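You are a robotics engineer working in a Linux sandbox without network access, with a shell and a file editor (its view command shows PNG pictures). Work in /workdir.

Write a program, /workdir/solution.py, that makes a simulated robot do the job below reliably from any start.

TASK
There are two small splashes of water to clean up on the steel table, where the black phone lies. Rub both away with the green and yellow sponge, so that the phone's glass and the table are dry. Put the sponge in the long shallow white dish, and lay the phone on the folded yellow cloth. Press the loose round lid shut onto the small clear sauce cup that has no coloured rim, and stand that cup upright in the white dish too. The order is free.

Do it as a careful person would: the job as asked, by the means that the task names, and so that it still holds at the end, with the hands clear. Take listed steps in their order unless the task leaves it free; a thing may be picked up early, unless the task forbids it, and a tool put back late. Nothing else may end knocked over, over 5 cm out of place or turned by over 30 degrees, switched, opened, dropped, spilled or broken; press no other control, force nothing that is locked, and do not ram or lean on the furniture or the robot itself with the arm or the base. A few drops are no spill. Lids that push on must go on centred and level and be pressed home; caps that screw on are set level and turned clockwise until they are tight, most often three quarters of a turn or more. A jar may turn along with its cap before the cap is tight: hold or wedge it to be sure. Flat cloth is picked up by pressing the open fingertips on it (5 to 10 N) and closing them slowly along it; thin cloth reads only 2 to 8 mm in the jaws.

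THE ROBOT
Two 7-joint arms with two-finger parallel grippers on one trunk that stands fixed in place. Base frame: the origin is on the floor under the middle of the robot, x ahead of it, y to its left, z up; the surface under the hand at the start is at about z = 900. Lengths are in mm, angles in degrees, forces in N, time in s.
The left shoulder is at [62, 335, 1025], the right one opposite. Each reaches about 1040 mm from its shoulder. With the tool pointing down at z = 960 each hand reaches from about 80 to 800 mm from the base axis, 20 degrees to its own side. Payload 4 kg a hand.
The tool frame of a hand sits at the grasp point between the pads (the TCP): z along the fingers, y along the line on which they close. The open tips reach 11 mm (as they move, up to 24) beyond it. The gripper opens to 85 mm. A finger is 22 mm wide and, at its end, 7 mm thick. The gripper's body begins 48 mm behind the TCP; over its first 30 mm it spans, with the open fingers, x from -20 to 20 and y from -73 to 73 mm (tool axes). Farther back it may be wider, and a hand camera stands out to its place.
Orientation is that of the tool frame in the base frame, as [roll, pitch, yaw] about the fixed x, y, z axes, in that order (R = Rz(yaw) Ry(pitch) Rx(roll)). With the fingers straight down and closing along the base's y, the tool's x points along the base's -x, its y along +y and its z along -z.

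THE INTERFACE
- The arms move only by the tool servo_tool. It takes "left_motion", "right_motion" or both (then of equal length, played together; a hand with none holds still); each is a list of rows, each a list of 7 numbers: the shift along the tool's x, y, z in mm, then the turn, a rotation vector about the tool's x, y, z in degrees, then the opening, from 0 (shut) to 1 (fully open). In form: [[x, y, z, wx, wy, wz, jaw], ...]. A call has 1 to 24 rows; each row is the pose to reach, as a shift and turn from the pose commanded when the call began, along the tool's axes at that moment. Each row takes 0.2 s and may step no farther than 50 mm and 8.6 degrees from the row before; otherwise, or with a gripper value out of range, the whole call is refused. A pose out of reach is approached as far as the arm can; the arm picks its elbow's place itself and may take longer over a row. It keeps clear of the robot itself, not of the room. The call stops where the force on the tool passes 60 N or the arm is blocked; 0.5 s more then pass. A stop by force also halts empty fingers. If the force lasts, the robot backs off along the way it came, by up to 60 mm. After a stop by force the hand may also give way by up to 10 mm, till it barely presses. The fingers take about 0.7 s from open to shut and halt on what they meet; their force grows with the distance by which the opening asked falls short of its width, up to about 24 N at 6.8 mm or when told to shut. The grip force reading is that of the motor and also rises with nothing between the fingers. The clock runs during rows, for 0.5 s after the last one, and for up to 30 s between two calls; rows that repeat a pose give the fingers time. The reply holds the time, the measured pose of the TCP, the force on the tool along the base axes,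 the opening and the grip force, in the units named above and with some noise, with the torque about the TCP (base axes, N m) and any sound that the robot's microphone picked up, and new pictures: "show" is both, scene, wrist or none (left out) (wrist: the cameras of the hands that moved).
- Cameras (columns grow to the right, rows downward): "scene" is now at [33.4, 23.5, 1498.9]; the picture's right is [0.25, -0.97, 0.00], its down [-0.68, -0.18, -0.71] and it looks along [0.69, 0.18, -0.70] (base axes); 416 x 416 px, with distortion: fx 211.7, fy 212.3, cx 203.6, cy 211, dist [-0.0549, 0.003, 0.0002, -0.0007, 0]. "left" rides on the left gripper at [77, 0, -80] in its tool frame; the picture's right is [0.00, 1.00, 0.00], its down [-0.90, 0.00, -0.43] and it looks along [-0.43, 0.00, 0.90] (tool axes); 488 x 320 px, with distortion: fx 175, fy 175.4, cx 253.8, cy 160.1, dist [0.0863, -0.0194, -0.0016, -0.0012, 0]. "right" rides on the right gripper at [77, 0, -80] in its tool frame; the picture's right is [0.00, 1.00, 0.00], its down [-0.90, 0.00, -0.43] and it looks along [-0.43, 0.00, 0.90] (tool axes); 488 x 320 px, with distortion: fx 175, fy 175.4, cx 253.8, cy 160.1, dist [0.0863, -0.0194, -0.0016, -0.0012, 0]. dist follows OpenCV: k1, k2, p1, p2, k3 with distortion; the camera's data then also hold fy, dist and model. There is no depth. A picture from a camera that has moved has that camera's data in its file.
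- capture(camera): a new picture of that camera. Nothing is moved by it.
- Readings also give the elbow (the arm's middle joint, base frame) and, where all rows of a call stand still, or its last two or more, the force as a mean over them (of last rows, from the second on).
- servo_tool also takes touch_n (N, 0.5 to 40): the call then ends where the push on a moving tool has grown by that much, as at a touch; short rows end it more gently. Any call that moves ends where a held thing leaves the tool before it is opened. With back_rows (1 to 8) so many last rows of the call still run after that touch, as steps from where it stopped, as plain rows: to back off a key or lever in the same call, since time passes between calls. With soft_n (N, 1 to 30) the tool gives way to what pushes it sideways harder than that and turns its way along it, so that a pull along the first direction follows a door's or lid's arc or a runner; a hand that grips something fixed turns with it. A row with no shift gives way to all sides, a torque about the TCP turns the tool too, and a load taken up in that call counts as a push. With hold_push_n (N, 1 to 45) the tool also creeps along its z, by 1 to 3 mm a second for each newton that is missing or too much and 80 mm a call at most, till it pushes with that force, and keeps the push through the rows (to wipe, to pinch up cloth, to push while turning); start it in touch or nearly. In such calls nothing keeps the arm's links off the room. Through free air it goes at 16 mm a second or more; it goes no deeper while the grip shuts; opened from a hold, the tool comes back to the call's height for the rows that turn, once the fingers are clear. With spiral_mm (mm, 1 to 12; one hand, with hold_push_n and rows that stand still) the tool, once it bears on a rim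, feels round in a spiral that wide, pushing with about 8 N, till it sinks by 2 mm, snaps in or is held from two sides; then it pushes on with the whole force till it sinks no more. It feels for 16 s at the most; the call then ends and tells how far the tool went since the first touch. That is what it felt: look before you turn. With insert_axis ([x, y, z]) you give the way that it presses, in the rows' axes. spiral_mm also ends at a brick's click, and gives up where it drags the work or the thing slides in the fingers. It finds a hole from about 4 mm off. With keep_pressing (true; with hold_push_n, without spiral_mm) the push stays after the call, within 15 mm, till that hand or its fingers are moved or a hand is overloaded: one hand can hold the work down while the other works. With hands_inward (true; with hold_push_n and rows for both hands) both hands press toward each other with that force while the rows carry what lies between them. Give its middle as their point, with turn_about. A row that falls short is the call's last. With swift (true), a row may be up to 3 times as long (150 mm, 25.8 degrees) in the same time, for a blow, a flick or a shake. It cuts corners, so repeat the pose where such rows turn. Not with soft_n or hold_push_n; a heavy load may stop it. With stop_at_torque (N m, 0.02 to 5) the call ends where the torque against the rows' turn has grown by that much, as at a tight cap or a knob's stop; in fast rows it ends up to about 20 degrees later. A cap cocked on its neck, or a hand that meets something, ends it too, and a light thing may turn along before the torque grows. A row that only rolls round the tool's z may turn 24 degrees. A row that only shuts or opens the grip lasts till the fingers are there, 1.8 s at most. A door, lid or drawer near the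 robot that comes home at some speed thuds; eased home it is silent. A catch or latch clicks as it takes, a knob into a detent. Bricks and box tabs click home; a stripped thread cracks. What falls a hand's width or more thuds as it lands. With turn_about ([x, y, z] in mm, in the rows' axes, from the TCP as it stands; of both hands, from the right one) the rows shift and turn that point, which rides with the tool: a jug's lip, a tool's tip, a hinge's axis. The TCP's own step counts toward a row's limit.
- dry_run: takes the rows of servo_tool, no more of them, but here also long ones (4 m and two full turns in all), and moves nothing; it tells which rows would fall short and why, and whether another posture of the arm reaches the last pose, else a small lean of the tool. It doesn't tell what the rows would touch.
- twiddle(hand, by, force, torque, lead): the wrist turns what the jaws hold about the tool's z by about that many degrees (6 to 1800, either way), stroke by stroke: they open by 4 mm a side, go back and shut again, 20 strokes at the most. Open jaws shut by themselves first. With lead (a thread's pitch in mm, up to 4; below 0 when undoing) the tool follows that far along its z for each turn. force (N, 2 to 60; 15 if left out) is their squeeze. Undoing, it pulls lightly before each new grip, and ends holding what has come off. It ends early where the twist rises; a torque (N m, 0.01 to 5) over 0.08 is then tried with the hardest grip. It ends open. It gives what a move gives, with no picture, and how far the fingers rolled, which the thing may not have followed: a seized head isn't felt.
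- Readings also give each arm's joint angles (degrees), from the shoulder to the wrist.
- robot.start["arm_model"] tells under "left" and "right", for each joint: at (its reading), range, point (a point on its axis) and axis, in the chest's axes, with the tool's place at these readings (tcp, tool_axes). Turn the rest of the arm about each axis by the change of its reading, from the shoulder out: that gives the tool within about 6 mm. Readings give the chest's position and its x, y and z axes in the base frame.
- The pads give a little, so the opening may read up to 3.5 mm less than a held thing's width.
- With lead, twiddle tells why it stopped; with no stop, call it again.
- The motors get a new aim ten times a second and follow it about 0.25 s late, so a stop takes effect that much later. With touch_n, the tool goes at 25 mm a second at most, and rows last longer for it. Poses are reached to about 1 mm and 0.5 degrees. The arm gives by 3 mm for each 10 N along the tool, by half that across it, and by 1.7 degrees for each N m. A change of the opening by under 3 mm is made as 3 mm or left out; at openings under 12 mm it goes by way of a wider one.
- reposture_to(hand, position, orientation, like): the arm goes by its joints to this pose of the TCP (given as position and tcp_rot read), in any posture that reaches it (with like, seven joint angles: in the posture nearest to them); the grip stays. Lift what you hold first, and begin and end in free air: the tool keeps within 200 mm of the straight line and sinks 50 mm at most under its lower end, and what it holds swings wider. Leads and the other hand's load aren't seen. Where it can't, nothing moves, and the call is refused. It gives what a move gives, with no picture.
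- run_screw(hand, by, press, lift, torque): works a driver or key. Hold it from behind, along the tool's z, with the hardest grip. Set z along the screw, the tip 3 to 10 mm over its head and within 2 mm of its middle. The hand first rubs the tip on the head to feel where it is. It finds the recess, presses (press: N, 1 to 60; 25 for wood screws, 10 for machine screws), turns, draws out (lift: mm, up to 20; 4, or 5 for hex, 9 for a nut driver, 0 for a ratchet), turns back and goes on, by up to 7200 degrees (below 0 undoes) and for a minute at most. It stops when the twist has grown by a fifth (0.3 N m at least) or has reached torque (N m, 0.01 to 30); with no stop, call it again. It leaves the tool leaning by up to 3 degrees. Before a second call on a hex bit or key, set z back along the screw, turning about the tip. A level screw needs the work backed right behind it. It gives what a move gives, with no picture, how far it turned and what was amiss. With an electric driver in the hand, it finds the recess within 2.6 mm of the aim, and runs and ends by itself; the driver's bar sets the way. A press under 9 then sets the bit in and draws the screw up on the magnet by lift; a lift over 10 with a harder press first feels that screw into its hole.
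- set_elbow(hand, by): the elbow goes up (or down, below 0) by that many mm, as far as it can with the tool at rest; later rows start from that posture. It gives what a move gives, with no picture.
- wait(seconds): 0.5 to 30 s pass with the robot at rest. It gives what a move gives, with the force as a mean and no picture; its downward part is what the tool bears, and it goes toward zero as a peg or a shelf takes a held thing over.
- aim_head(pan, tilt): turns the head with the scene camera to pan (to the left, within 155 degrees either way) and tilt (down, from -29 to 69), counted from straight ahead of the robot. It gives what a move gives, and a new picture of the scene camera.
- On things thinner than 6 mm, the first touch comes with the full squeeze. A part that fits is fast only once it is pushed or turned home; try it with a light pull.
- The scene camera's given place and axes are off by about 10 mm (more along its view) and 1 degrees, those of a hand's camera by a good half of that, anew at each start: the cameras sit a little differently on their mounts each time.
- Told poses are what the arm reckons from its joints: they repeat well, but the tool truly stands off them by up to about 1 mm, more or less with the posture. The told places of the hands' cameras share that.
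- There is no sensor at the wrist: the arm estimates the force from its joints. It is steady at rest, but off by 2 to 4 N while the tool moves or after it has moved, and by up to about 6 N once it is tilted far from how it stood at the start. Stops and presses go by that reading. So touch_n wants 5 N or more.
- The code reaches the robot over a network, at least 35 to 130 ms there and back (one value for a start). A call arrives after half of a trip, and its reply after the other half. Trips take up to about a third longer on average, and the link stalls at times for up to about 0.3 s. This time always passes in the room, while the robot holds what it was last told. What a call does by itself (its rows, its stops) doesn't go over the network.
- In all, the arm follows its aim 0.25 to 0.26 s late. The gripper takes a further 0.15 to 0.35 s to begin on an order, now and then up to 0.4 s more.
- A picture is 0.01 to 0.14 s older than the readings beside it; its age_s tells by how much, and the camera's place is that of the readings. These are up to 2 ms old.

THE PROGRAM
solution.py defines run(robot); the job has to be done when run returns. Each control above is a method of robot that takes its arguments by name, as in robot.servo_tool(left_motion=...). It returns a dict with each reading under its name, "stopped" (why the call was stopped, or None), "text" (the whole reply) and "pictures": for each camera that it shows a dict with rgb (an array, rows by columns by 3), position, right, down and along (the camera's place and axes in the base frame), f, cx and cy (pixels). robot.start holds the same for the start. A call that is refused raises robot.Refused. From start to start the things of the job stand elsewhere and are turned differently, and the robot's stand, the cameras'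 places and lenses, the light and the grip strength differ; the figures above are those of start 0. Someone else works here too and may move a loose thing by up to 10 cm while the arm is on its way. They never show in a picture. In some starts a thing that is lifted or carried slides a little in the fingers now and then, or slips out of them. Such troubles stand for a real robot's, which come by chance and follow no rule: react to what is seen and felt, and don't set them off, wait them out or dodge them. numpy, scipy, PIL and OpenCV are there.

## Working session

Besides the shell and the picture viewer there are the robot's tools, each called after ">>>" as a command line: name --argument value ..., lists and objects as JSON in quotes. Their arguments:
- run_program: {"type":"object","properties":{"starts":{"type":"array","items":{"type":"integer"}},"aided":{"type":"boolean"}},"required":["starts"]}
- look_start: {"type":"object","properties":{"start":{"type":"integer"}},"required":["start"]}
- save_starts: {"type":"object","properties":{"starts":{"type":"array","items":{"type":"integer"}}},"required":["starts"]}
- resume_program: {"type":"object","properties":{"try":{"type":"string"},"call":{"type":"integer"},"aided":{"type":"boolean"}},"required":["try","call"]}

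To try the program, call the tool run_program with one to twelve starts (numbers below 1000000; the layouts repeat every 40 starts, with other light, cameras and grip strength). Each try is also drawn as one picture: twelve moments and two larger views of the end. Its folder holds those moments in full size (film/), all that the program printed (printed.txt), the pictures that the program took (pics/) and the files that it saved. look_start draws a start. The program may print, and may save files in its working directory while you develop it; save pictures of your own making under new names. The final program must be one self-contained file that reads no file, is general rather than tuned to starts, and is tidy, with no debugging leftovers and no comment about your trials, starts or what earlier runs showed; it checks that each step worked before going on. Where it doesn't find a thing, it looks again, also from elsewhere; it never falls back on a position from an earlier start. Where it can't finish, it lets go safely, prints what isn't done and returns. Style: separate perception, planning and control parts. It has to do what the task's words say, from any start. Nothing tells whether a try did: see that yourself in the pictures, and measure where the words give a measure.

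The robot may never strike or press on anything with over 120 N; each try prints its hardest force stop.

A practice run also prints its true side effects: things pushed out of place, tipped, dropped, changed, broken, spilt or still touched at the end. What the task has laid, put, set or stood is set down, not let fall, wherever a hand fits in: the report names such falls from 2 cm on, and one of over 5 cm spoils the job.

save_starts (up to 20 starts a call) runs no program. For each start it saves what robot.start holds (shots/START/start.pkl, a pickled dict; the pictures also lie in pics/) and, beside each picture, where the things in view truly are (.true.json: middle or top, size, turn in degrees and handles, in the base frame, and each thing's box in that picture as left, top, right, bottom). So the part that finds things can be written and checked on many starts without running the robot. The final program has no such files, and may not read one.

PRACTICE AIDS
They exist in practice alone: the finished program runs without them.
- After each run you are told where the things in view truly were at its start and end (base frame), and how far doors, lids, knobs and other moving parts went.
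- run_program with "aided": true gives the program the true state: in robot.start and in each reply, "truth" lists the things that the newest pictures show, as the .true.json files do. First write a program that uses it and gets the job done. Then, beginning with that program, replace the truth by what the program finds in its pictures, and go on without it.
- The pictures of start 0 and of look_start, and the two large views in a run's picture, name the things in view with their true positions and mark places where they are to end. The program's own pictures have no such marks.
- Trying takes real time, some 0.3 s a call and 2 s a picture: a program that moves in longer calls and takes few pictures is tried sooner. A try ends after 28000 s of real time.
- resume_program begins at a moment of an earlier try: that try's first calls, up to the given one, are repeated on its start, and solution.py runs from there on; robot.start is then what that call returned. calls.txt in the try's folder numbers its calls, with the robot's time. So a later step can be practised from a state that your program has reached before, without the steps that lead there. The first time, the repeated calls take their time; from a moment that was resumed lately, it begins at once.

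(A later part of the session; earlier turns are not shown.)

>>> run_program --starts '[1057,1058,1059,1060,1061,1062,1063,1064,1065,1066,1067,1068]'

```text
start 1057: the program ran to its end; ended at 378 s after 197 calls; force stops 0; side effects: none; picture: runs/031_start1057/film.png
truly, at the start (base frame, mm): sponge middle [384.0, 33.0, 916.0]; ladle rest top [420.0, 320.0, 904.0], turned -1.0 degrees; sauce cup middle [636.0, -22.0, 920.0], turned -105.0 degrees; ladle rest middle [420.0, 320.0, 912.0], turned -1.0 degrees; mobile phone middle [700.0, -144.0, 904.0], turned -64.0 degrees; folded cleaning cloth middle [680.0, 205.0, 910.0], turned -90.0 degrees; lid side flap middle [540.0, -282.0, 933.0], turned to 15.7 degrees (shut 104.0, open 0.0); lid side flap middle [774.0, 325.0, 1016.0], turned to -0.0 degrees (shut 101.0, open 0.0); sauce cup lid middle [730.0, 30.0, 905.0], turned -90.0 degrees; box lid middle [515.0, -394.0, 916.0], turned to 7.8 degrees (shut 98.0, open 0.0); rice meal box middle [685.0, 445.0, 929.0], turned -88.0 degrees
truly, at the end (base frame, mm): sponge middle [415.0, 262.0, 920.0]; ladle rest top [420.0, 320.0, 904.0], turned -1.0 degrees; sauce cup middle [425.0, 374.0, 924.0], turned -61.0 degrees; ladle rest middle [420.0, 320.0, 912.0], turned -1.0 degrees; mobile phone middle [677.0, 203.0, 925.0], turned -45.0 degrees; folded cleaning cloth middle [680.0, 205.0, 910.0], turned -90.0 degrees; box lid middle [429.0, -568.0, 961.0], turned to 98.4 degrees (shut 98.0, open 0.0); fried-chicken box middle [458.0, -556.0, 959.0], turned -67.0 degrees; sauce cup lid middle [425.0, 374.0, 942.0], turned -46.0 degrees; lid side flap middle [500.0, -509.0, 908.0], turned to 1.3 degrees (shut 104.0, open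 0.0); box lid middle [515.0, -394.0, 916.0], turned to 7.8 degrees (shut 98.0, open 0.0); fried-chicken box middle [604.0, -500.0, 982.0], turned 54.0 degrees; fried-chicken box middle [599.0, -415.0, 987.0], turned 80.0 degrees; box lid middle [538.0, -442.0, 916.0], turned to 9.8 degrees (shut 98.0, open 0.0); lid side flap middle [540.0, -282.0, 933.0], turned to 15.7 degrees (shut 104.0, open 0.0); fried-chicken box middle [706.0, -512.0, 1010.0], turned 44.0 degrees
truly, parts that move: lid side flap turns from 104 (shut) to 0 (open) degrees: 15.7 at the start, 15.7 to 15.7 on the way, 15.7 at the end; lid side flap turns from 101 (shut) to 0 (open) degrees: -0 at the start, -0 to -0 on the way, -0 at the end; box lid turns from 98 (shut) to 0 (open) degrees: 7.8 at the start, 1.5 to 7.8 on the way, 1.5 at the end; lid side flap turns from 104 (shut) to 0 (open) degrees: 15.7 at the start, 1.3 to 15.7 on the way, 15.7 at the end; corner tab turns from 89 (shut) to 0 (open) degrees: 0 at the start, 0 to 0 on the way, 0 at the end; corner tab turns from 88 (shut) to 0 (open) degrees: 0 at the start, 0 to 0 on the way, 0 at the end; box lid turns from 98 (shut) to 0 (open) degrees: 98.4 at the start, 98.4 to 98.4 on the way, 98.4 at the end; box lid turns from 98 (shut) to 0 (open) degrees: 7.8 at the start, 7.8 to 7.8 on the way, 7.8 at the end

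start 1058: the program ran to its end; ended at 341 s after 194 calls; force stops 0; side effects: none; picture: runs/031_start1058/film.png
truly, at the start (base frame, mm): sponge middle [484.0, -33.0, 916.0]; ladle rest top [479.0, 237.0, 904.0], turned -10.0 degrees; sauce cup middle [646.0, -68.0, 920.0], turned -88.0 degrees; ladle rest middle [479.0, 237.0, 912.0], turned -10.0 degrees; mobile phone middle [750.0, -194.0, 904.0], turned -64.0 degrees; folded cleaning cloth middle [681.0, 148.0, 910.0], turned 12.0 degrees; lid side flap middle [590.0, -332.0, 933.0], turned to 15.7 degrees (shut 104.0, open 0.0); box lid middle [566.0, -444.0, 916.0], turned to 7.8 degrees (shut 98.0, open 0.0); fried-chicken box middle [649.0, -465.0, 987.0], turned 80.0 degrees; box lid middle [589.0, -491.0, 916.0], turned to 9.8 degrees (shut 98.0, open 0.0); lid side flap middle [550.0, -559.0, 908.0], turned to 1.3 degrees (shut 104.0, open 0.0); fried-chicken box middle [508.0, -606.0, 959.0], turned -67.0 degrees; box lid middle [479.0, -618.0, 961.0], turned to 98.4 degrees (shut 98.0, open 0.0); fried-chicken box middle [654.0, -550.0, 982.0], turned 54.0 degrees; lid side flap middle [525.0, -588.0, 903.0], turned to 3.6 degrees (shut 104.0, open 0.0); box lid middle [710.0, -487.0, 935.0], turned to 1.5 degrees (shut 98.0, open 0.0)
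truly, at the end (base frame, mm): sponge middle [464.0, 180.0, 920.0]; ladle rest top [479.0, 237.0, 904.0], turned -10.0 degrees; sauce cup middle [489.0, 293.0, 924.0], turned -68.0 degrees; ladle rest middle [479.0, 237.0, 912.0], turned -10.0 degrees; mobile phone middle [676.0, 147.0, 925.0], turned -47.0 degrees; folded cleaning cloth middle [681.0, 148.0, 910.0], turned 12.0 degrees; box lid middle [479.0, -618.0, 961.0], turned to 98.4 degrees (shut 98.0, open 0.0); fried-chicken box middle [508.0, -606.0, 959.0], turned -67.0 degrees; sauce cup lid middle [489.0, 293.0, 942.0], turned -71.0 degrees; box lid middle [566.0, -444.0, 916.0], turned to 7.8 degrees (shut 98.0, open 0.0); lid side flap middle [550.0, -559.0, 908.0], turned to 1.3 degrees (shut 104.0, open 0.0); box lid middle [589.0, -491.0, 916.0], turned to 9.8 degrees (shut 98.0, open 0.0); fried-chicken box middle [649.0, -465.0, 987.0], turned 80.0 degrees; fried-chicken box middle [654.0, -550.0, 982.0], turned 54.0 degrees; lid side flap middle [590.0, -332.0, 933.0], turned to 15.7 degrees (shut 104.0, open 0.0)
truly, parts that move: lid side flap turns from 104 (shut) to 0 (open) degrees: 15.7 at the start, 15.7 to 15.7 on the way, 15.7 at the end; box lid turns from 98 (shut) to 0 (open) degrees: 7.8 at the start, 7.8 to 7.8 on the way, 7.8 at the end; box lid turns from 98 (shut) to 0 (open) degrees: 9.8 at the start, 9.8 to 9.8 on the way, 9.8 at the end; lid side flap turns from 104 (shut) to 0 (open) degrees: 1.3 at the start, 1.3 to 1.3 on the way, 1.3 at the end; box lid turns from 98 (shut) to 0 (open) degrees: 98.4 at the start, 98.4 to 98.4 on the way, 98.4 at the end; lid side flap turns from 104 (shut) to 0 (open) degrees: 3.6 at the start, 3.6 to 3.6 on the way, 3.6 at the end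; box lid turns from 98 (shut) to 0 (open) degrees: 1.5 at the start, 1.5 to 1.5 on the way, 1.5 at the end; lid side flap turns from 104 (shut) to 0 (open) degrees: 1.3 at the start, 1.3 to 1.3 on the way, 1.3 at the end

start 1059: the program ran to its end; ended at 1532 s after 923 calls; force stops 0; side effects: none; picture: runs/031_start1059/film.png
truly, at the start (base frame, mm): sponge middle [416.0, -29.0, 916.0]; ladle rest top [420.0, 186.0, 904.0], turned 173.0 degrees; sauce cup middle [557.0, -55.0, 920.0], turned -3.0 degrees; ladle rest middle [420.0, 186.0, 912.0], turned 173.0 degrees; mobile phone middle [700.0, -244.0, 904.0], turned -64.0 degrees; folded cleaning cloth middle [655.0, 104.0, 910.0], turned 100.0 degrees; lid side flap middle [540.0, -382.0, 933.0], turned to 15.7 degrees (shut 104.0, open 0.0)
truly, at the end (base frame, mm): sponge middle [407.0, 130.0, 920.0]; ladle rest top [420.0, 186.0, 904.0], turned 173.0 degrees; sauce cup middle [428.0, 250.0, 924.0], turned 34.0 degrees; ladle rest middle [420.0, 186.0, 912.0], turned 173.0 degrees; mobile phone middle [638.0, -120.0, 904.0], turned -60.0 degrees; folded cleaning cloth middle [655.0, 104.0, 910.0], turned 100.0 degrees; box lid middle [429.0, -668.0, 961.0], turned to 98.4 degrees (shut 98.0, open 0.0); fried-chicken box middle [458.0, -656.0, 959.0], turned -67.0 degrees; box lid middle [515.0, -494.0, 916.0], turned to 7.8 degrees (shut 98.0, open 0.0); fried-chicken box middle [599.0, -515.0, 987.0], turned 80.0 degrees; lid side flap middle [540.0, -382.0, 933.0], turned to 15.7 degrees (shut 104.0, open 0.0); box lid middle [538.0, -542.0, 916.0], turned to 9.8 degrees (shut 98.0, open 0.0); lid side flap middle [500.0, -609.0, 908.0], turned to 1.3 degrees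 (shut 104.0, open 0.0); sauce cup lid middle [428.0, 250.0, 942.0], turned -36.0 degrees; lid side flap middle [475.0, -639.0, 903.0], turned to 3.6 degrees (shut 104.0, open 0.0); fried-chicken box middle [604.0, -600.0, 982.0], turned 54.0 degrees
truly, parts that move: lid side flap turns from 104 (shut) to 0 (open) degrees: 15.7 at the start, 15.7 to 15.7 on the way, 15.7 at the end; corner tab turns from 89 (shut) to 0 (open) degrees: 0 at the start, 0 to 0 on the way, 0 at the end; corner tab turns from 88 (shut) to 0 (open) degrees: 0 at the start, 0 to 0 on the way, 0 at the end; front wall panel turns from 83 (shut) to 0 (open) degrees: 0 at the start, 0 to 0 on the way, 0 at the end; front wall panel turns from 82 (shut) to 0 (open) degrees: 0 at the start, 0 to 0 on the way, 0 at the end; lid side flap turns from 104 (shut) to 0 (open) degrees: 15.7 at the start, 15.7 to 15.7 on the way, 15.7 at the end; box lid turns from 98 (shut) to 0 (open) degrees: 7.8 at the start, 7.8 to 7.8 on the way, 7.8 at the end; box lid turns from 98 (shut) to 0 (open) degrees: 98.4 at the start, 98.4 to 98.4 on the way, 98.4 at the end
Trouble: the right arm did not arrive (out of reach).
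Trouble: the right arm did not arrive (out of reach).
Trouble: the right arm did not arrive (out of reach).
Trouble: the right arm did not arrive (out of reach).
Trouble: the right arm did not arrive (out of reach).
Trouble: the right arm did not arrive (out of reach).
Trouble: the right arm did not arrive (out of reach).
Trouble: the right arm did not arrive (out of reach).
Trouble: the right arm did not arrive (out of reach).
Trouble: the right arm did not arrive (out of reach).
Trouble: the right arm did not arrive (out of reach).
Trouble: the right arm did not arrive (out of reach).
Trouble: the right arm did not arrive (out of reach).
Trouble: the right arm did not arrive (out of reach).
Not done: the phone is not on the cloth.
Not done: the result is not checked.

start 1060: the program ran to its end; ended at 352 s after 203 calls; force stops 0; side effects: none; picture: runs/031_start1060/film.png
truly, at the start (base frame, mm): sponge middle [476.0, 7.0, 916.0]; ladle rest top [509.0, 398.0, 904.0], turned 136.0 degrees; sauce cup middle [653.0, -103.0, 920.0], turned -51.0 degrees; ladle rest middle [509.0, 398.0, 912.0], turned 136.0 degrees; mobile phone middle [750.0, -244.0, 904.0], turned -64.0 degrees; folded cleaning cloth middle [748.0, 102.0, 910.0], turned 17.0 degrees; lid side flap middle [590.0, -382.0, 933.0], turned to 15.7 degrees (shut 104.0, open 0.0); box lid middle [565.0, -494.0, 916.0], turned to 7.8 degrees (shut 98.0, open 0.0); fried-chicken box middle [649.0, -515.0, 987.0], turned 80.0 degrees; sauce cup lid middle [780.0, -70.0, 905.0], turned -90.0 degrees
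truly, at the end (base frame, mm): sponge middle [466.0, 354.0, 920.0]; ladle rest top [509.0, 398.0, 904.0], turned 136.0 degrees; sauce cup middle [549.0, 439.0, 924.0], turned -63.0 degrees; ladle rest middle [509.0, 398.0, 912.0], turned 136.0 degrees; mobile phone middle [743.0, 101.0, 925.0], turned -64.0 degrees; folded cleaning cloth middle [748.0, 102.0, 910.0], turned 17.0 degrees; box lid middle [479.0, -668.0, 961.0], turned to 98.4 degrees (shut 98.0, open 0.0); sauce cup lid middle [549.0, 439.0, 942.0], turned -102.0 degrees; fried-chicken box middle [508.0, -656.0, 959.0], turned -67.0 degrees; box lid middle [565.0, -494.0, 916.0], turned to 7.8 degrees (shut 98.0, open 0.0); lid side flap middle [590.0, -382.0, 933.0], turned to 15.7 degrees (shut 104.0, open 0.0); lid side flap middle [550.0, -609.0, 908.0], turned to 1.3 degrees (shut 104.0, open 0.0); box lid middle [588.0, -542.0, 916.0], turned to 9.8 degrees (shut 98.0, open 0.0); fried-chicken box middle [649.0, -515.0, 987.0], turned 80.0 degrees; fried-chicken box middle [654.0, -600.0, 982.0], turned 54.0 degrees; corner tab middle [668.0, 519.0, 901.0], turned to 0.0 degrees (shut 88.0, open 0.0)
truly, parts that move: lid side flap turns from 104 (shut) to 0 (open) degrees: 15.7 at the start, 15.7 to 15.7 on the way, 15.7 at the end; box lid turns from 98 (shut) to 0 (open) degrees: 7.8 at the start, 1.5 to 98.4 on the way, 98.4 at the end; corner tab turns from 88 (shut) to 0 (open) degrees: 0 at the start, 0 to 0 on the way, 0 at the end; lid side flap turns from 104 (shut) to 0 (open) degrees: 15.7 at the start, 15.7 to 15.7 on the way, 15.7 at the end; box lid turns from 98 (shut) to 0 (open) degrees: 7.8 at the start, 7.8 to 7.8 on the way, 7.8 at the end; box lid turns from 98 (shut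) to 0 (open) degrees: 98.4 at the start, 98.4 to 98.4 on the way, 98.4 at the end; box lid turns from 98 (shut) to 0 (open) degrees: 9.8 at the start, 9.8 to 9.8 on the way, 9.8 at the end; lid side flap turns from 104 (shut) to 0 (open) degrees: 1.3 at the start, 1.3 to 1.3 on the way, 1.3 at the end

start 1061: the program ran to its end; ended at 358 s after 198 calls; force stops 0; side effects: none; picture: runs/031_start1061/film.png
truly, at the start (base frame, mm): sponge middle [481.0, 16.0, 916.0]; ladle rest top [500.0, 250.0, 904.0], turned 0.0 degrees; sauce cup middle [631.0, -2.0, 920.0], turned -50.0 degrees; ladle rest middle [500.0, 250.0, 912.0], turned 0.0 degrees; mobile phone middle [750.0, -144.0, 904.0], turned -64.0 degrees; folded cleaning cloth middle [691.0, 199.0, 910.0], turned -85.0 degrees; lid side flap middle [590.0, -282.0, 933.0], turned to 15.7 degrees (shut 104.0, open 0.0); box lid middle [565.0, -394.0, 916.0], turned to 7.8 degrees (shut 98.0, open 0.0); fried-chicken box middle [649.0, -415.0, 987.0], turned 80.0 degrees
truly, at the end (base frame, mm): sponge middle [501.0, 190.0, 920.0]; ladle rest top [500.0, 250.0, 904.0], turned 0.0 degrees; sauce cup middle [501.0, 307.0, 924.0], turned -22.0 degrees; ladle rest middle [500.0, 250.0, 912.0], turned 0.0 degrees; mobile phone middle [693.0, 199.0, 925.0], turned -54.0 degrees; folded cleaning cloth middle [691.0, 199.0, 910.0], turned -85.0 degrees; box lid middle [479.0, -568.0, 961.0], turned to 98.4 degrees (shut 98.0, open 0.0); fried-chicken box middle [508.0, -556.0, 959.0], turned -67.0 degrees; sauce cup lid middle [501.0, 307.0, 942.0], turned -77.0 degrees; lid side flap middle [550.0, -509.0, 908.0], turned to 1.3 degrees (shut 104.0, open 0.0); box lid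 middle [565.0, -394.0, 916.0], turned to 7.8 degrees (shut 98.0, open 0.0); box lid middle [588.0, -442.0, 916.0], turned to 9.8 degrees (shut 98.0, open 0.0); fried-chicken box middle [654.0, -500.0, 982.0], turned 54.0 degrees; fried-chicken box middle [649.0, -415.0, 987.0], turned 80.0 degrees; lid side flap middle [590.0, -282.0, 933.0], turned to 15.7 degrees (shut 104.0, open 0.0)
truly, parts that move: lid side flap turns from 104 (shut) to 0 (open) degrees: 15.7 at the start, 15.7 to 15.7 on the way, 15.7 at the end; box lid turns from 98 (shut) to 0 (open) degrees: 7.8 at the start, 1.5 to 98.4 on the way, 7.8 at the end; box lid turns from 98 (shut) to 0 (open) degrees: 98.4 at the start, 98.4 to 98.4 on the way, 98.4 at the end; box lid turns from 98 (shut) to 0 (open) degrees: 7.8 at the start, 7.8 to 7.8 on the way, 7.8 at the end; lid side flap turns from 104 (shut) to 0 (open) degrees: 1.3 at the start, 1.3 to 1.3 on the way, 1.3 at the end; box lid turns from 98 (shut) to 0 (open) degrees: 9.8 at the start, 9.8 to 9.8 on the way, 9.8 at the end; lid side flap turns from 104 (shut) to 0 (open) degrees: 15.7 at the start, 15.7 to 15.7 on the way, 15.7 at the end; corner tab turns from 89 (shut) to 0 (open) degrees: 0 at the start, 0 to 0 on the way, 0 at the end

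start 1062: the program ran to its end; ended at 356 s after 198 calls; force stops 0; side effects: none; picture: runs/031_start1062/film.png
truly, at the start (base frame, mm): sponge middle [476.0, 43.0, 916.0]; ladle rest top [481.0, 417.0, 904.0], turned -159.0 degrees; sauce cup middle [610.0, -93.0, 920.0], turned -102.0 degrees; ladle rest middle [481.0, 417.0, 912.0], turned -159.0 degrees; mobile phone middle [750.0, -194.0, 904.0], turned -64.0 degrees; folded cleaning cloth middle [730.0, 155.0, 910.0], turned -90.0 degrees; lid side flap middle [590.0, -332.0, 933.0], turned to 15.7 degrees (shut 104.0, open 0.0); lid side flap middle [824.0, 275.0, 1016.0], turned to -0.0 degrees (shut 101.0, open 0.0); rice meal box middle [735.0, 395.0, 929.0], turned -88.0 degrees
truly, at the end (base frame, mm): sponge middle [498.0, 362.0, 920.0]; ladle rest top [481.0, 417.0, 904.0], turned -159.0 degrees; sauce cup middle [461.0, 472.0, 924.0], turned -36.0 degrees; ladle rest middle [481.0, 417.0, 912.0], turned -159.0 degrees; mobile phone middle [731.0, 153.0, 925.0], turned -60.0 degrees; folded cleaning cloth middle [730.0, 155.0, 910.0], turned -90.0 degrees; sauce cup lid middle [461.0, 472.0, 942.0], turned -28.0 degrees; box lid middle [479.0, -618.0, 961.0], turned to 98.4 degrees (shut 98.0, open 0.0); fried-chicken box middle [508.0, -606.0, 959.0], turned -67.0 degrees; box lid middle [565.0, -444.0, 916.0], turned to 7.8 degrees (shut 98.0, open 0.0); fried-chicken box middle [649.0, -465.0, 987.0], turned 80.0 degrees; fried-chicken box middle [654.0, -550.0, 982.0], turned 54.0 degrees; lid side flap middle [590.0, -332.0, 933.0], turned to 15.7 degrees (shut 104.0, open 0.0)
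truly, parts that move: lid side flap turns from 104 (shut) to 0 (open) degrees: 15.7 at the start, 15.7 to 15.7 on the way, 15.7 at the end; lid side flap turns from 101 (shut) to 0 (open) degrees: -0 at the start, -0 to -0 on the way, -0 at the end; lid side flap turns from 104 (shut) to 0 (open) degrees: 15.7 at the start, 15.7 to 15.7 on the way, 15.7 at the end; box lid turns from 98 (shut) to 0 (open) degrees: 7.8 at the start, 7.8 to 7.8 on the way, 7.8 at the end; box lid turns from 98 (shut) to 0 (open) degrees: 9.8 at the start, 9.8 to 9.8 on the way, 9.8 at the end; lid side flap turns from 104 (shut) to 0 (open) degrees: 1.3 at the start, 1.3 to 1.3 on the way, 1.3 at the end; lid side flap turns from 104 (shut) to 0 (open) degrees: 3.6 at the start, 3.6 to 3.6 on the way, 3.6 at the end; corner tab turns from 89 (shut) to 0 (open) degrees: 0 at the start, 0 to 0 on the way, 0 at the end

start 1063: the program ran to its end; ended at 694 s after 403 calls; force stops 0; side effects: none; picture: runs/031_start1063/film.png
truly, at the start (base frame, mm): sponge middle [434.0, 35.0, 916.0]; ladle rest top [492.0, 322.0, 904.0], turned -21.0 degrees; sauce cup middle [604.0, 12.0, 920.0], turned -178.0 degrees; ladle rest middle [492.0, 322.0, 912.0], turned -21.0 degrees; mobile phone middle [750.0, -144.0, 904.0], turned -64.0 degrees; folded cleaning cloth middle [746.0, 203.0, 910.0], turned 101.0 degrees; lid side flap middle [590.0, -282.0, 933.0], turned to 15.7 degrees (shut 104.0, open 0.0); box lid middle [565.0, -394.0, 916.0], turned to 7.8 degrees (shut 98.0, open 0.0); fried-chicken box middle [649.0, -415.0, 987.0], turned 80.0 degrees; box lid middle [588.0, -442.0, 916.0], turned to 9.8 degrees (shut 98.0, open 0.0); sauce cup lid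 middle [780.0, 30.0, 905.0], turned -90.0 degrees; lid side flap middle [550.0, -509.0, 908.0], turned to 1.3 degrees (shut 104.0, open 0.0); box lid middle [710.0, -437.0, 935.0], turned to 1.5 degrees (shut 98.0, open 0.0); lid side flap middle [795.0, -363.0, 964.0], turned to 1.9 degrees (shut 104.0, open 0.0)
truly, at the end (base frame, mm): sponge middle [471.0, 265.0, 920.0]; ladle rest top [492.0, 322.0, 904.0], turned -21.0 degrees; sauce cup middle [514.0, 375.0, 924.0], turned -171.0 degrees; ladle rest middle [492.0, 322.0, 912.0], turned -21.0 degrees; mobile phone middle [739.0, 188.0, 925.0], turned -48.0 degrees; folded cleaning cloth middle [746.0, 203.0, 910.0], turned 101.0 degrees; box lid middle [479.0, -568.0, 961.0], turned to 98.4 degrees (shut 98.0, open 0.0); fried-chicken box middle [508.0, -556.0, 959.0], turned -67.0 degrees; sauce cup lid middle [514.0, 375.0, 942.0], turned -99.0 degrees; lid side flap middle [550.0, -509.0, 908.0], turned to 1.3 degrees (shut 104.0, open 0.0); box lid middle [565.0, -394.0, 916.0], turned to 7.8 degrees (shut 98.0, open 0.0); box lid middle [588.0, -442.0, 916.0], turned to 9.8 degrees (shut 98.0, open 0.0); fried-chicken box middle [654.0, -500.0, 982.0], turned 54.0 degrees; fried-chicken box middle [649.0, -415.0, 987.0], turned 80.0 degrees; lid side flap middle [590.0, -282.0, 933.0], turned to 15.7 degrees (shut 104.0, open 0.0)
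truly, parts that move: lid side flap turns from 104 (shut) to 0 (open) degrees: 15.7 at the start, 15.7 to 15.7 on the way, 15.7 at the end; box lid turns from 98 (shut) to 0 (open) degrees: 7.8 at the start, 7.8 to 7.8 on the way, 7.8 at the end; box lid turns from 98 (shut) to 0 (open) degrees: 9.8 at the start, 9.8 to 9.8 on the way, 9.8 at the end; lid side flap turns from 104 (shut) to 0 (open) degrees: 1.3 at the start, 1.3 to 1.3 on the way, 1.3 at the end; box lid turns from 98 (shut) to 0 (open) degrees: 1.5 at the start, 1.5 to 1.5 on the way, 1.5 at the end; lid side flap turns from 104 (shut) to 0 (open) degrees: 1.9 at the start, 1.9 to 1.9 on the way, 1.9 at the end; box lid turns from 98 (shut) to 0 (open) degrees: 98.4 at the start, 98.4 to 98.4 on the way, 98.4 at the end; lid side flap turns from 104 (shut) to 0 (open) degrees: 3.6 at the start, 3.6 to 3.6 on the way, 3.6 at the end
Trouble: the right arm did not arrive (stopped in row 4 (right hand): the held thing left the tool; the commanded pose is now the measured one).
Trouble: the right arm did not arrive (stopped in row 4 (right hand): the held thing left the tool; the commanded pose is now the measured one).
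Trouble: the right arm did not arrive (stopped in row 8 (right hand): the held thing left the tool; the commanded pose is now the measured one).
Trouble: the left arm did not arrive (stopped in row 4 (left hand): the held thing left the tool; the commanded pose is now the measured one).

start 1064: the program ran to its end; ended at 340 s after 192 calls; force stops 0; side effects: none; picture: runs/031_start1064/film.png
truly, at the start (base frame, mm): sponge middle [411.0, -57.0, 916.0]; ladle rest top [471.0, 273.0, 904.0], turned 12.0 degrees; sauce cup middle [588.0, -54.0, 920.0], turned 53.0 degrees; ladle rest middle [471.0, 273.0, 912.0], turned 12.0 degrees; mobile phone middle [700.0, -244.0, 904.0], turned -64.0 degrees; folded cleaning cloth middle [680.0, 105.0, 910.0], turned -90.0 degrees; lid side flap middle [540.0, -382.0, 933.0], turned to 15.7 degrees (shut 104.0, open 0.0)
truly, at the end (base frame, mm): sponge middle [479.0, 215.0, 920.0]; ladle rest top [471.0, 273.0, 904.0], turned 12.0 degrees; sauce cup middle [461.0, 329.0, 924.0], turned 95.0 degrees; ladle rest middle [471.0, 273.0, 912.0], turned 12.0 degrees; mobile phone middle [688.0, 99.0, 925.0], turned -62.0 degrees; folded cleaning cloth middle [680.0, 105.0, 910.0], turned -90.0 degrees; box lid middle [429.0, -668.0, 961.0], turned to 98.4 degrees (shut 98.0, open 0.0); fried-chicken box middle [458.0, -656.0, 959.0], turned -67.0 degrees; sauce cup lid middle [461.0, 329.0, 942.0], turned -32.0 degrees; box lid middle [515.0, -494.0, 916.0], turned to 7.8 degrees (shut 98.0, open 0.0); fried-chicken box middle [599.0, -515.0, 987.0], turned 80.0 degrees; lid side flap middle [540.0, -382.0, 933.0], turned to 15.7 degrees (shut 104.0, open 0.0); box lid middle [538.0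, -542.0, 916.0], turned to 9.8 degrees (shut 98.0, open 0.0); lid side flap middle [500.0, -609.0, 908.0], turned to 1.3 degrees (shut 104.0, open 0.0); lid side flap middle [475.0, -639.0, 903.0], turned to 3.6 degrees (shut 104.0, open 0.0); fried-chicken box middle [604.0, -600.0, 982.0], turned 54.0 degrees
truly, parts that move: lid side flap turns from 104 (shut) to 0 (open) degrees: 15.7 at the start, 15.7 to 15.7 on the way, 15.7 at the end; corner tab turns from 89 (shut) to 0 (open) degrees: 0 at the start, 0 to 0 on the way, 0 at the end; corner tab turns from 88 (shut) to 0 (open) degrees: 0 at the start, 0 to 0 on the way, 0 at the end; front wall panel turns from 83 (shut) to 0 (open) degrees: 0 at the start, 0 to 0 on the way, 0 at the end; front wall panel turns from 82 (shut) to 0 (open) degrees: 0 at the start, 0 to 0 on the way, 0 at the end; lid side flap turns from 104 (shut) to 0 (open) degrees: 15.7 at the start, 15.7 to 15.7 on the way, 15.7 at the end; box lid turns from 98 (shut) to 0 (open) degrees: 7.8 at the start, 7.8 to 7.8 on the way, 7.8 at the end; box lid turns from 98 (shut) to 0 (open) degrees: 9.8 at the start, 9.8 to 9.8 on the way, 9.8 at the end

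start 1065: the program ran to its end; ended at 417 s after 238 calls; force stops 0; side effects: none; picture: runs/031_start1065/film.png
truly, at the start (base frame, mm): sponge middle [459.0, 149.0, 916.0]; ladle rest top [505.0, 387.0, 904.0], turned -67.0 degrees; sauce cup middle [651.0, -39.0, 920.0], turned 50.0 degrees; ladle rest middle [505.0, 387.0, 912.0], turned -67.0 degrees; mobile phone middle [750.0, -194.0, 904.0], turned -64.0 degrees; folded cleaning cloth middle [730.0, 155.0, 910.0], turned -90.0 degrees; lid side flap middle [590.0, -332.0, 933.0], turned to 15.7 degrees (shut 104.0, open 0.0)
truly, at the end (base frame, mm): sponge middle [464.0, 371.0, 920.0]; ladle rest top [505.0, 387.0, 904.0], turned -67.0 degrees; sauce cup middle [562.0, 410.0, 924.0], turned 150.0 degrees; ladle rest middle [505.0, 387.0, 912.0], turned -67.0 degrees; mobile phone middle [730.0, 154.0, 925.0], turned -60.0 degrees; folded cleaning cloth middle [730.0, 155.0, 910.0], turned -90.0 degrees; box lid middle [479.0, -618.0, 961.0], turned to 98.4 degrees (shut 98.0, open 0.0); fried-chicken box middle [508.0, -606.0, 959.0], turned -67.0 degrees; sauce cup lid middle [562.0, 410.0, 942.0], turned 9.0 degrees; box lid middle [565.0, -444.0, 916.0], turned to 7.8 degrees (shut 98.0, open 0.0); lid side flap middle [550.0, -559.0, 908.0], turned to 1.3 degrees (shut 104.0, open 0.0); box lid middle [588.0, -492.0, 916.0], turned to 9.8 degrees (shut 98.0, open 0.0); fried-chicken box middle [649.0, -465.0, 987.0], turned 80.0 degrees; fried-chicken box middle [654.0, -550.0, 982.0], turned 54.0 degrees; lid side flap middle [590.0, -332.0, 933.0], turned to 15.7 degrees (shut 104.0, open 0.0)
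truly, parts that move: lid side flap turns from 104 (shut) to 0 (open) degrees: 15.7 at the start, 1.3 to 15.7 on the way, 1.3 at the end; corner tab turns from 89 (shut) to 0 (open) degrees: 0 at the start, 0 to 0 on the way, 0 at the end; corner tab turns from 88 (shut) to 0 (open) degrees: 0 at the start, 0 to 0 on the way, 0 at the end; box lid turns from 98 (shut) to 0 (open) degrees: 98.4 at the start, 98.4 to 98.4 on the way, 98.4 at the end; box lid turns from 98 (shut) to 0 (open) degrees: 7.8 at the start, 7.8 to 7.8 on the way, 7.8 at the end; lid side flap turns from 104 (shut) to 0 (open) degrees: 15.7 at the start, 15.7 to 15.7 on the way, 15.7 at the end; box lid turns from 98 (shut) to 0 (open) degrees: 9.8 at the start, 9.8 to 9.8 on the way, 9.8 at the end; lid side flap turns from 104 (shut) to 0 (open) degrees: 1.3 at the start, 1.3 to 1.3 on the way, 1.3 at the end
Trouble: the fingers closed to 42.8 mm on the sponge.

start 1066: the program ran to its end; ended at 345 s after 196 calls; force stops 0; side effects: none; picture: runs/031_start1066/film.png
truly, at the start (base frame, mm): sponge middle [434.0, 73.0, 916.0]; ladle rest top [437.0, 332.0, 904.0], turned -1.0 degrees; sauce cup middle [575.0, 55.0, 920.0], turned -89.0 degrees; ladle rest middle [437.0, 332.0, 912.0], turned -1.0 degrees; mobile phone middle [750.0, -144.0, 904.0], turned -64.0 degrees; folded cleaning cloth middle [730.0, 205.0, 910.0], turned -90.0 degrees; lid side flap middle [590.0, -282.0, 933.0], turned to 15.7 degrees (shut 104.0, open 0.0); box lid middle [565.0, -394.0, 916.0], turned to 7.8 degrees (shut 98.0, open 0.0)
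truly, at the end (base frame, mm): sponge middle [436.0, 290.0, 920.0]; ladle rest top [437.0, 332.0, 904.0], turned -1.0 degrees; sauce cup middle [439.0, 392.0, 924.0], turned -44.0 degrees; ladle rest middle [437.0, 332.0, 912.0], turned -1.0 degrees; mobile phone middle [735.0, 204.0, 925.0], turned -49.0 degrees; folded cleaning cloth middle [730.0, 205.0, 910.0], turned -90.0 degrees; box lid middle [479.0, -568.0, 961.0], turned to 98.4 degrees (shut 98.0, open 0.0); sauce cup lid middle [439.0, 392.0, 942.0], turned -44.0 degrees; fried-chicken box middle [508.0, -556.0, 959.0], turned -67.0 degrees; lid side flap middle [550.0, -509.0, 908.0], turned to 1.3 degrees (shut 104.0, open 0.0); box lid middle [565.0, -394.0, 916.0], turned to 7.8 degrees (shut 98.0, open 0.0); box lid middle [588.0, -442.0, 916.0], turned to 9.8 degrees (shut 98.0, open 0.0); fried-chicken box middle [654.0, -500.0, 982.0], turned 54.0 degrees; fried-chicken box middle [649.0, -415.0, 987.0], turned 80.0 degrees; lid side flap middle [590.0, -282.0, 933.0], turned to 15.7 degrees (shut 104.0, open 0.0)
truly, parts that move: lid side flap turns from 104 (shut) to 0 (open) degrees: 15.7 at the start, 1.3 to 15.7 on the way, 15.7 at the end; box lid turns from 98 (shut) to 0 (open) degrees: 7.8 at the start, 1.5 to 98.4 on the way, 7.8 at the end; box lid turns from 98 (shut) to 0 (open) degrees: 98.4 at the start, 98.4 to 98.4 on the way, 98.4 at the end; box lid turns from 98 (shut) to 0 (open) degrees: 7.8 at the start, 7.8 to 7.8 on the way, 7.8 at the end; lid side flap turns from 104 (shut) to 0 (open) degrees: 1.3 at the start, 1.3 to 1.3 on the way, 1.3 at the end; box lid turns from 98 (shut) to 0 (open) degrees: 9.8 at the start, 9.8 to 9.8 on the way, 9.8 at the end; lid side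 flap turns from 104 (shut) to 0 (open) degrees: 15.7 at the start, 15.7 to 15.7 on the way, 15.7 at the end; corner tab turns from 89 (shut) to 0 (open) degrees: 0 at the start, 0 to 0 on the way, 0 at the end

start 1067: the program ran to its end; ended at 374 s after 207 calls; force stops 0; side effects: none; picture: runs/031_start1067/film.png
truly, at the start (base frame, mm): sponge middle [600.0, 46.0, 916.0]; ladle rest top [501.0, 358.0, 904.0], turned -172.0 degrees; sauce cup middle [724.0, -43.0, 920.0], turned 17.0 degrees; ladle rest middle [501.0, 358.0, 912.0], turned -172.0 degrees; mobile phone middle [801.0, -206.0, 904.0], turned -179.0 degrees; folded cleaning cloth middle [788.0, 146.0, 910.0], turned -176.0 degrees; lid side flap middle [640.0, -332.0, 933.0], turned to 15.7 degrees (shut 104.0, open 0.0)
truly, at the end (base frame, mm): sponge middle [504.0, 300.0, 920.0]; ladle rest top [501.0, 358.0, 904.0], turned -172.0 degrees; sauce cup middle [494.0, 415.0, 924.0], turned 55.0 degrees; ladle rest middle [501.0, 358.0, 912.0], turned -172.0 degrees; mobile phone middle [790.0, 145.0, 925.0], turned -101.0 degrees; folded cleaning cloth middle [788.0, 146.0, 910.0], turned -176.0 degrees; lid side flap middle [515.0, -527.0, 965.0], turned to 99.4 degrees (shut 104.0, open 0.0); sauce cup lid middle [494.0, 415.0, 942.0], turned -37.0 degrees; box lid middle [529.0, -618.0, 961.0], turned to 98.4 degrees (shut 98.0, open 0.0); fried-chicken box middle [558.0, -606.0, 959.0], turned -67.0 degrees; box lid middle [615.0, -444.0, 916.0], turned to 7.8 degrees (shut 98.0, open 0.0); lid side flap middle [600.0, -559.0, 908.0], turned to 1.3 degrees (shut 104.0, open 0.0); box lid middle [638.0, -492.0, 916.0], turned to 9.8 degrees (shut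 98.0, open 0.0); fried-chicken box middle [699.0, -465.0, 987.0], turned 80.0 degrees; lid side flap middle [640.0, -332.0, 933.0], turned to 15.7 degrees (shut 104.0, open 0.0); fried-chicken box middle [704.0, -550.0, 982.0], turned 54.0 degrees
truly, parts that move: lid side flap turns from 104 (shut) to 0 (open) degrees: 15.7 at the start, 1.3 to 15.7 on the way, 1.3 at the end; box lid turns from 98 (shut) to 0 (open) degrees: 98.4 at the start, 98.4 to 98.4 on the way, 98.4 at the end; box lid turns from 98 (shut) to 0 (open) degrees: 7.8 at the start, 7.8 to 7.8 on the way, 7.8 at the end; lid side flap turns from 104 (shut) to 0 (open) degrees: 15.7 at the start, 15.7 to 15.7 on the way, 15.7 at the end; lid side flap turns from 104 (shut) to 0 (open) degrees: 1.3 at the start, 1.3 to 1.3 on the way, 1.3 at the end; box lid turns from 98 (shut) to 0 (open) degrees: 9.8 at the start, 9.8 to 9.8 on the way, 9.8 at the end; corner tab turns from 89 (shut) to 0 (open) degrees: 0 at the start, 0 to 0 on the way, 0 at the end; corner tab turns from 88 (shut) to 0 (open) degrees: 0 at the start, 0 to 0 on the way, 0 at the end

start 1068: the program ran to its end; ended at 358 s after 197 calls; force stops 0; side effects: none; picture: runs/031_start1068/film.png
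truly, at the start (base frame, mm): sponge middle [549.0, -82.0, 916.0]; ladle rest top [608.0, 197.0, 904.0], turned 178.0 degrees; sauce cup middle [650.0, -94.0, 920.0], turned -112.0 degrees; ladle rest middle [608.0, 197.0, 912.0], turned 178.0 degrees; mobile phone middle [800.0, -244.0, 904.0], turned -64.0 degrees; folded cleaning cloth middle [798.0, 112.0, 910.0], turned 7.0 degrees; lid side flap middle [640.0, -382.0, 933.0], turned to 15.7 degrees (shut 104.0, open 0.0); box lid middle [615.0, -494.0, 916.0], turned to 7.8 degrees (shut 98.0, open 0.0)
truly, at the end (base frame, mm): sponge middle [602.0, 137.0, 920.0]; ladle rest top [608.0, 197.0, 904.0], turned 178.0 degrees; sauce cup middle [607.0, 255.0, 924.0], turned -86.0 degrees; ladle rest middle [608.0, 197.0, 912.0], turned 178.0 degrees; mobile phone middle [794.0, 110.0, 925.0], turned -52.0 degrees; folded cleaning cloth middle [798.0, 112.0, 910.0], turned 7.0 degrees; lid side flap middle [515.0, -577.0, 965.0], turned to 99.4 degrees (shut 104.0, open 0.0); box lid middle [529.0, -668.0, 961.0], turned to 98.4 degrees (shut 98.0, open 0.0); fried-chicken box middle [558.0, -656.0, 959.0], turned -67.0 degrees; box lid middle [615.0, -494.0, 916.0], turned to 7.8 degrees (shut 98.0, open 0.0); lid side flap middle [600.0, -609.0, 908.0], turned to 1.3 degrees (shut 104.0, open 0.0); lid side flap middle [640.0, -382.0, 933.0], turned to 15.7 degrees (shut 104.0, open 0.0); box lid middle [638.0, -542.0, 916.0], turned to 9.8 degrees (shut 98.0, open 0.0); fried-chicken box middle [699.0, -515.0, 987.0], turned 80.0 degrees; sauce cup lid middle [607.0, 255.0, 942.0], turned -60.0 degrees; fried-chicken box middle [704.0, -600.0, 982.0], turned 54.0 degrees
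truly, parts that move: lid side flap turns from 104 (shut) to 0 (open) degrees: 15.7 at the start, 15.7 to 15.7 on the way, 15.7 at the end; box lid turns from 98 (shut) to 0 (open) degrees: 7.8 at the start, 1.5 to 7.8 on the way, 1.5 at the end; box lid turns from 98 (shut) to 0 (open) degrees: 98.4 at the start, 98.4 to 98.4 on the way, 98.4 at the end; lid side flap turns from 104 (shut) to 0 (open) degrees: 15.7 at the start, 15.7 to 15.7 on the way, 15.7 at the end; box lid turns from 98 (shut) to 0 (open) degrees: 7.8 at the start, 7.8 to 7.8 on the way, 7.8 at the end; box lid turns from 98 (shut) to 0 (open) degrees: 9.8 at the start, 9.8 to 9.8 on the way, 9.8 at the end; lid side flap turns from 104 (shut) to 0 (open) degrees: 1.3 at the start, 1.3 to 1.3 on the way, 1.3 at the end; lid side flap turns from 104 (shut) to 0 (open) degrees: 3.6 at the start, 3.6 to 3.6 on the way, 3.6 at the end
```

```bash
cd /workdir; ls; ls runs | tail -20; wc -l src/*.py; cat runs/031_start1059/printed.txt | head -50
```

```text
dev
pics
runs
shots
solution.py
src
start0
029_start53
029_start54
029_start55
029_start56
029_start81
030_start41
030_start72
030_start79
031_start1057
031_start1058
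031_start1059
031_start1060
031_start1061
031_start1062
031_start1063
031_start1064
031_start1065
031_start1066
031_start1067
031_start1068
  213 src/10_model.py
  529 src/20_perception.py
  339 src/30_planning.py
  100 src/40_control.py
  463 src/50_task.py
 1644 total
Trouble: the right arm did not arrive (out of reach).
Trouble: the right arm did not arrive (out of reach).
Trouble: the right arm did not arrive (out of reach).
Trouble: the right arm did not arrive (out of reach).
Trouble: the right arm did not arrive (out of reach).
Trouble: the right arm did not arrive (out of reach).
Trouble: the right arm did not arrive (out of reach).
Trouble: the right arm did not arrive (out of reach).
Trouble: the right arm did not arrive (out of reach).
Trouble: the right arm did not arrive (out of reach).
Trouble: the right arm did not arrive (out of reach).
Trouble: the right arm did not arrive (out of reach).
Trouble: the right arm did not arrive (out of reach).
Trouble: the right arm did not arrive (out of reach).
Not done: the phone is not on the cloth.
Not done: the result is not checked.
```

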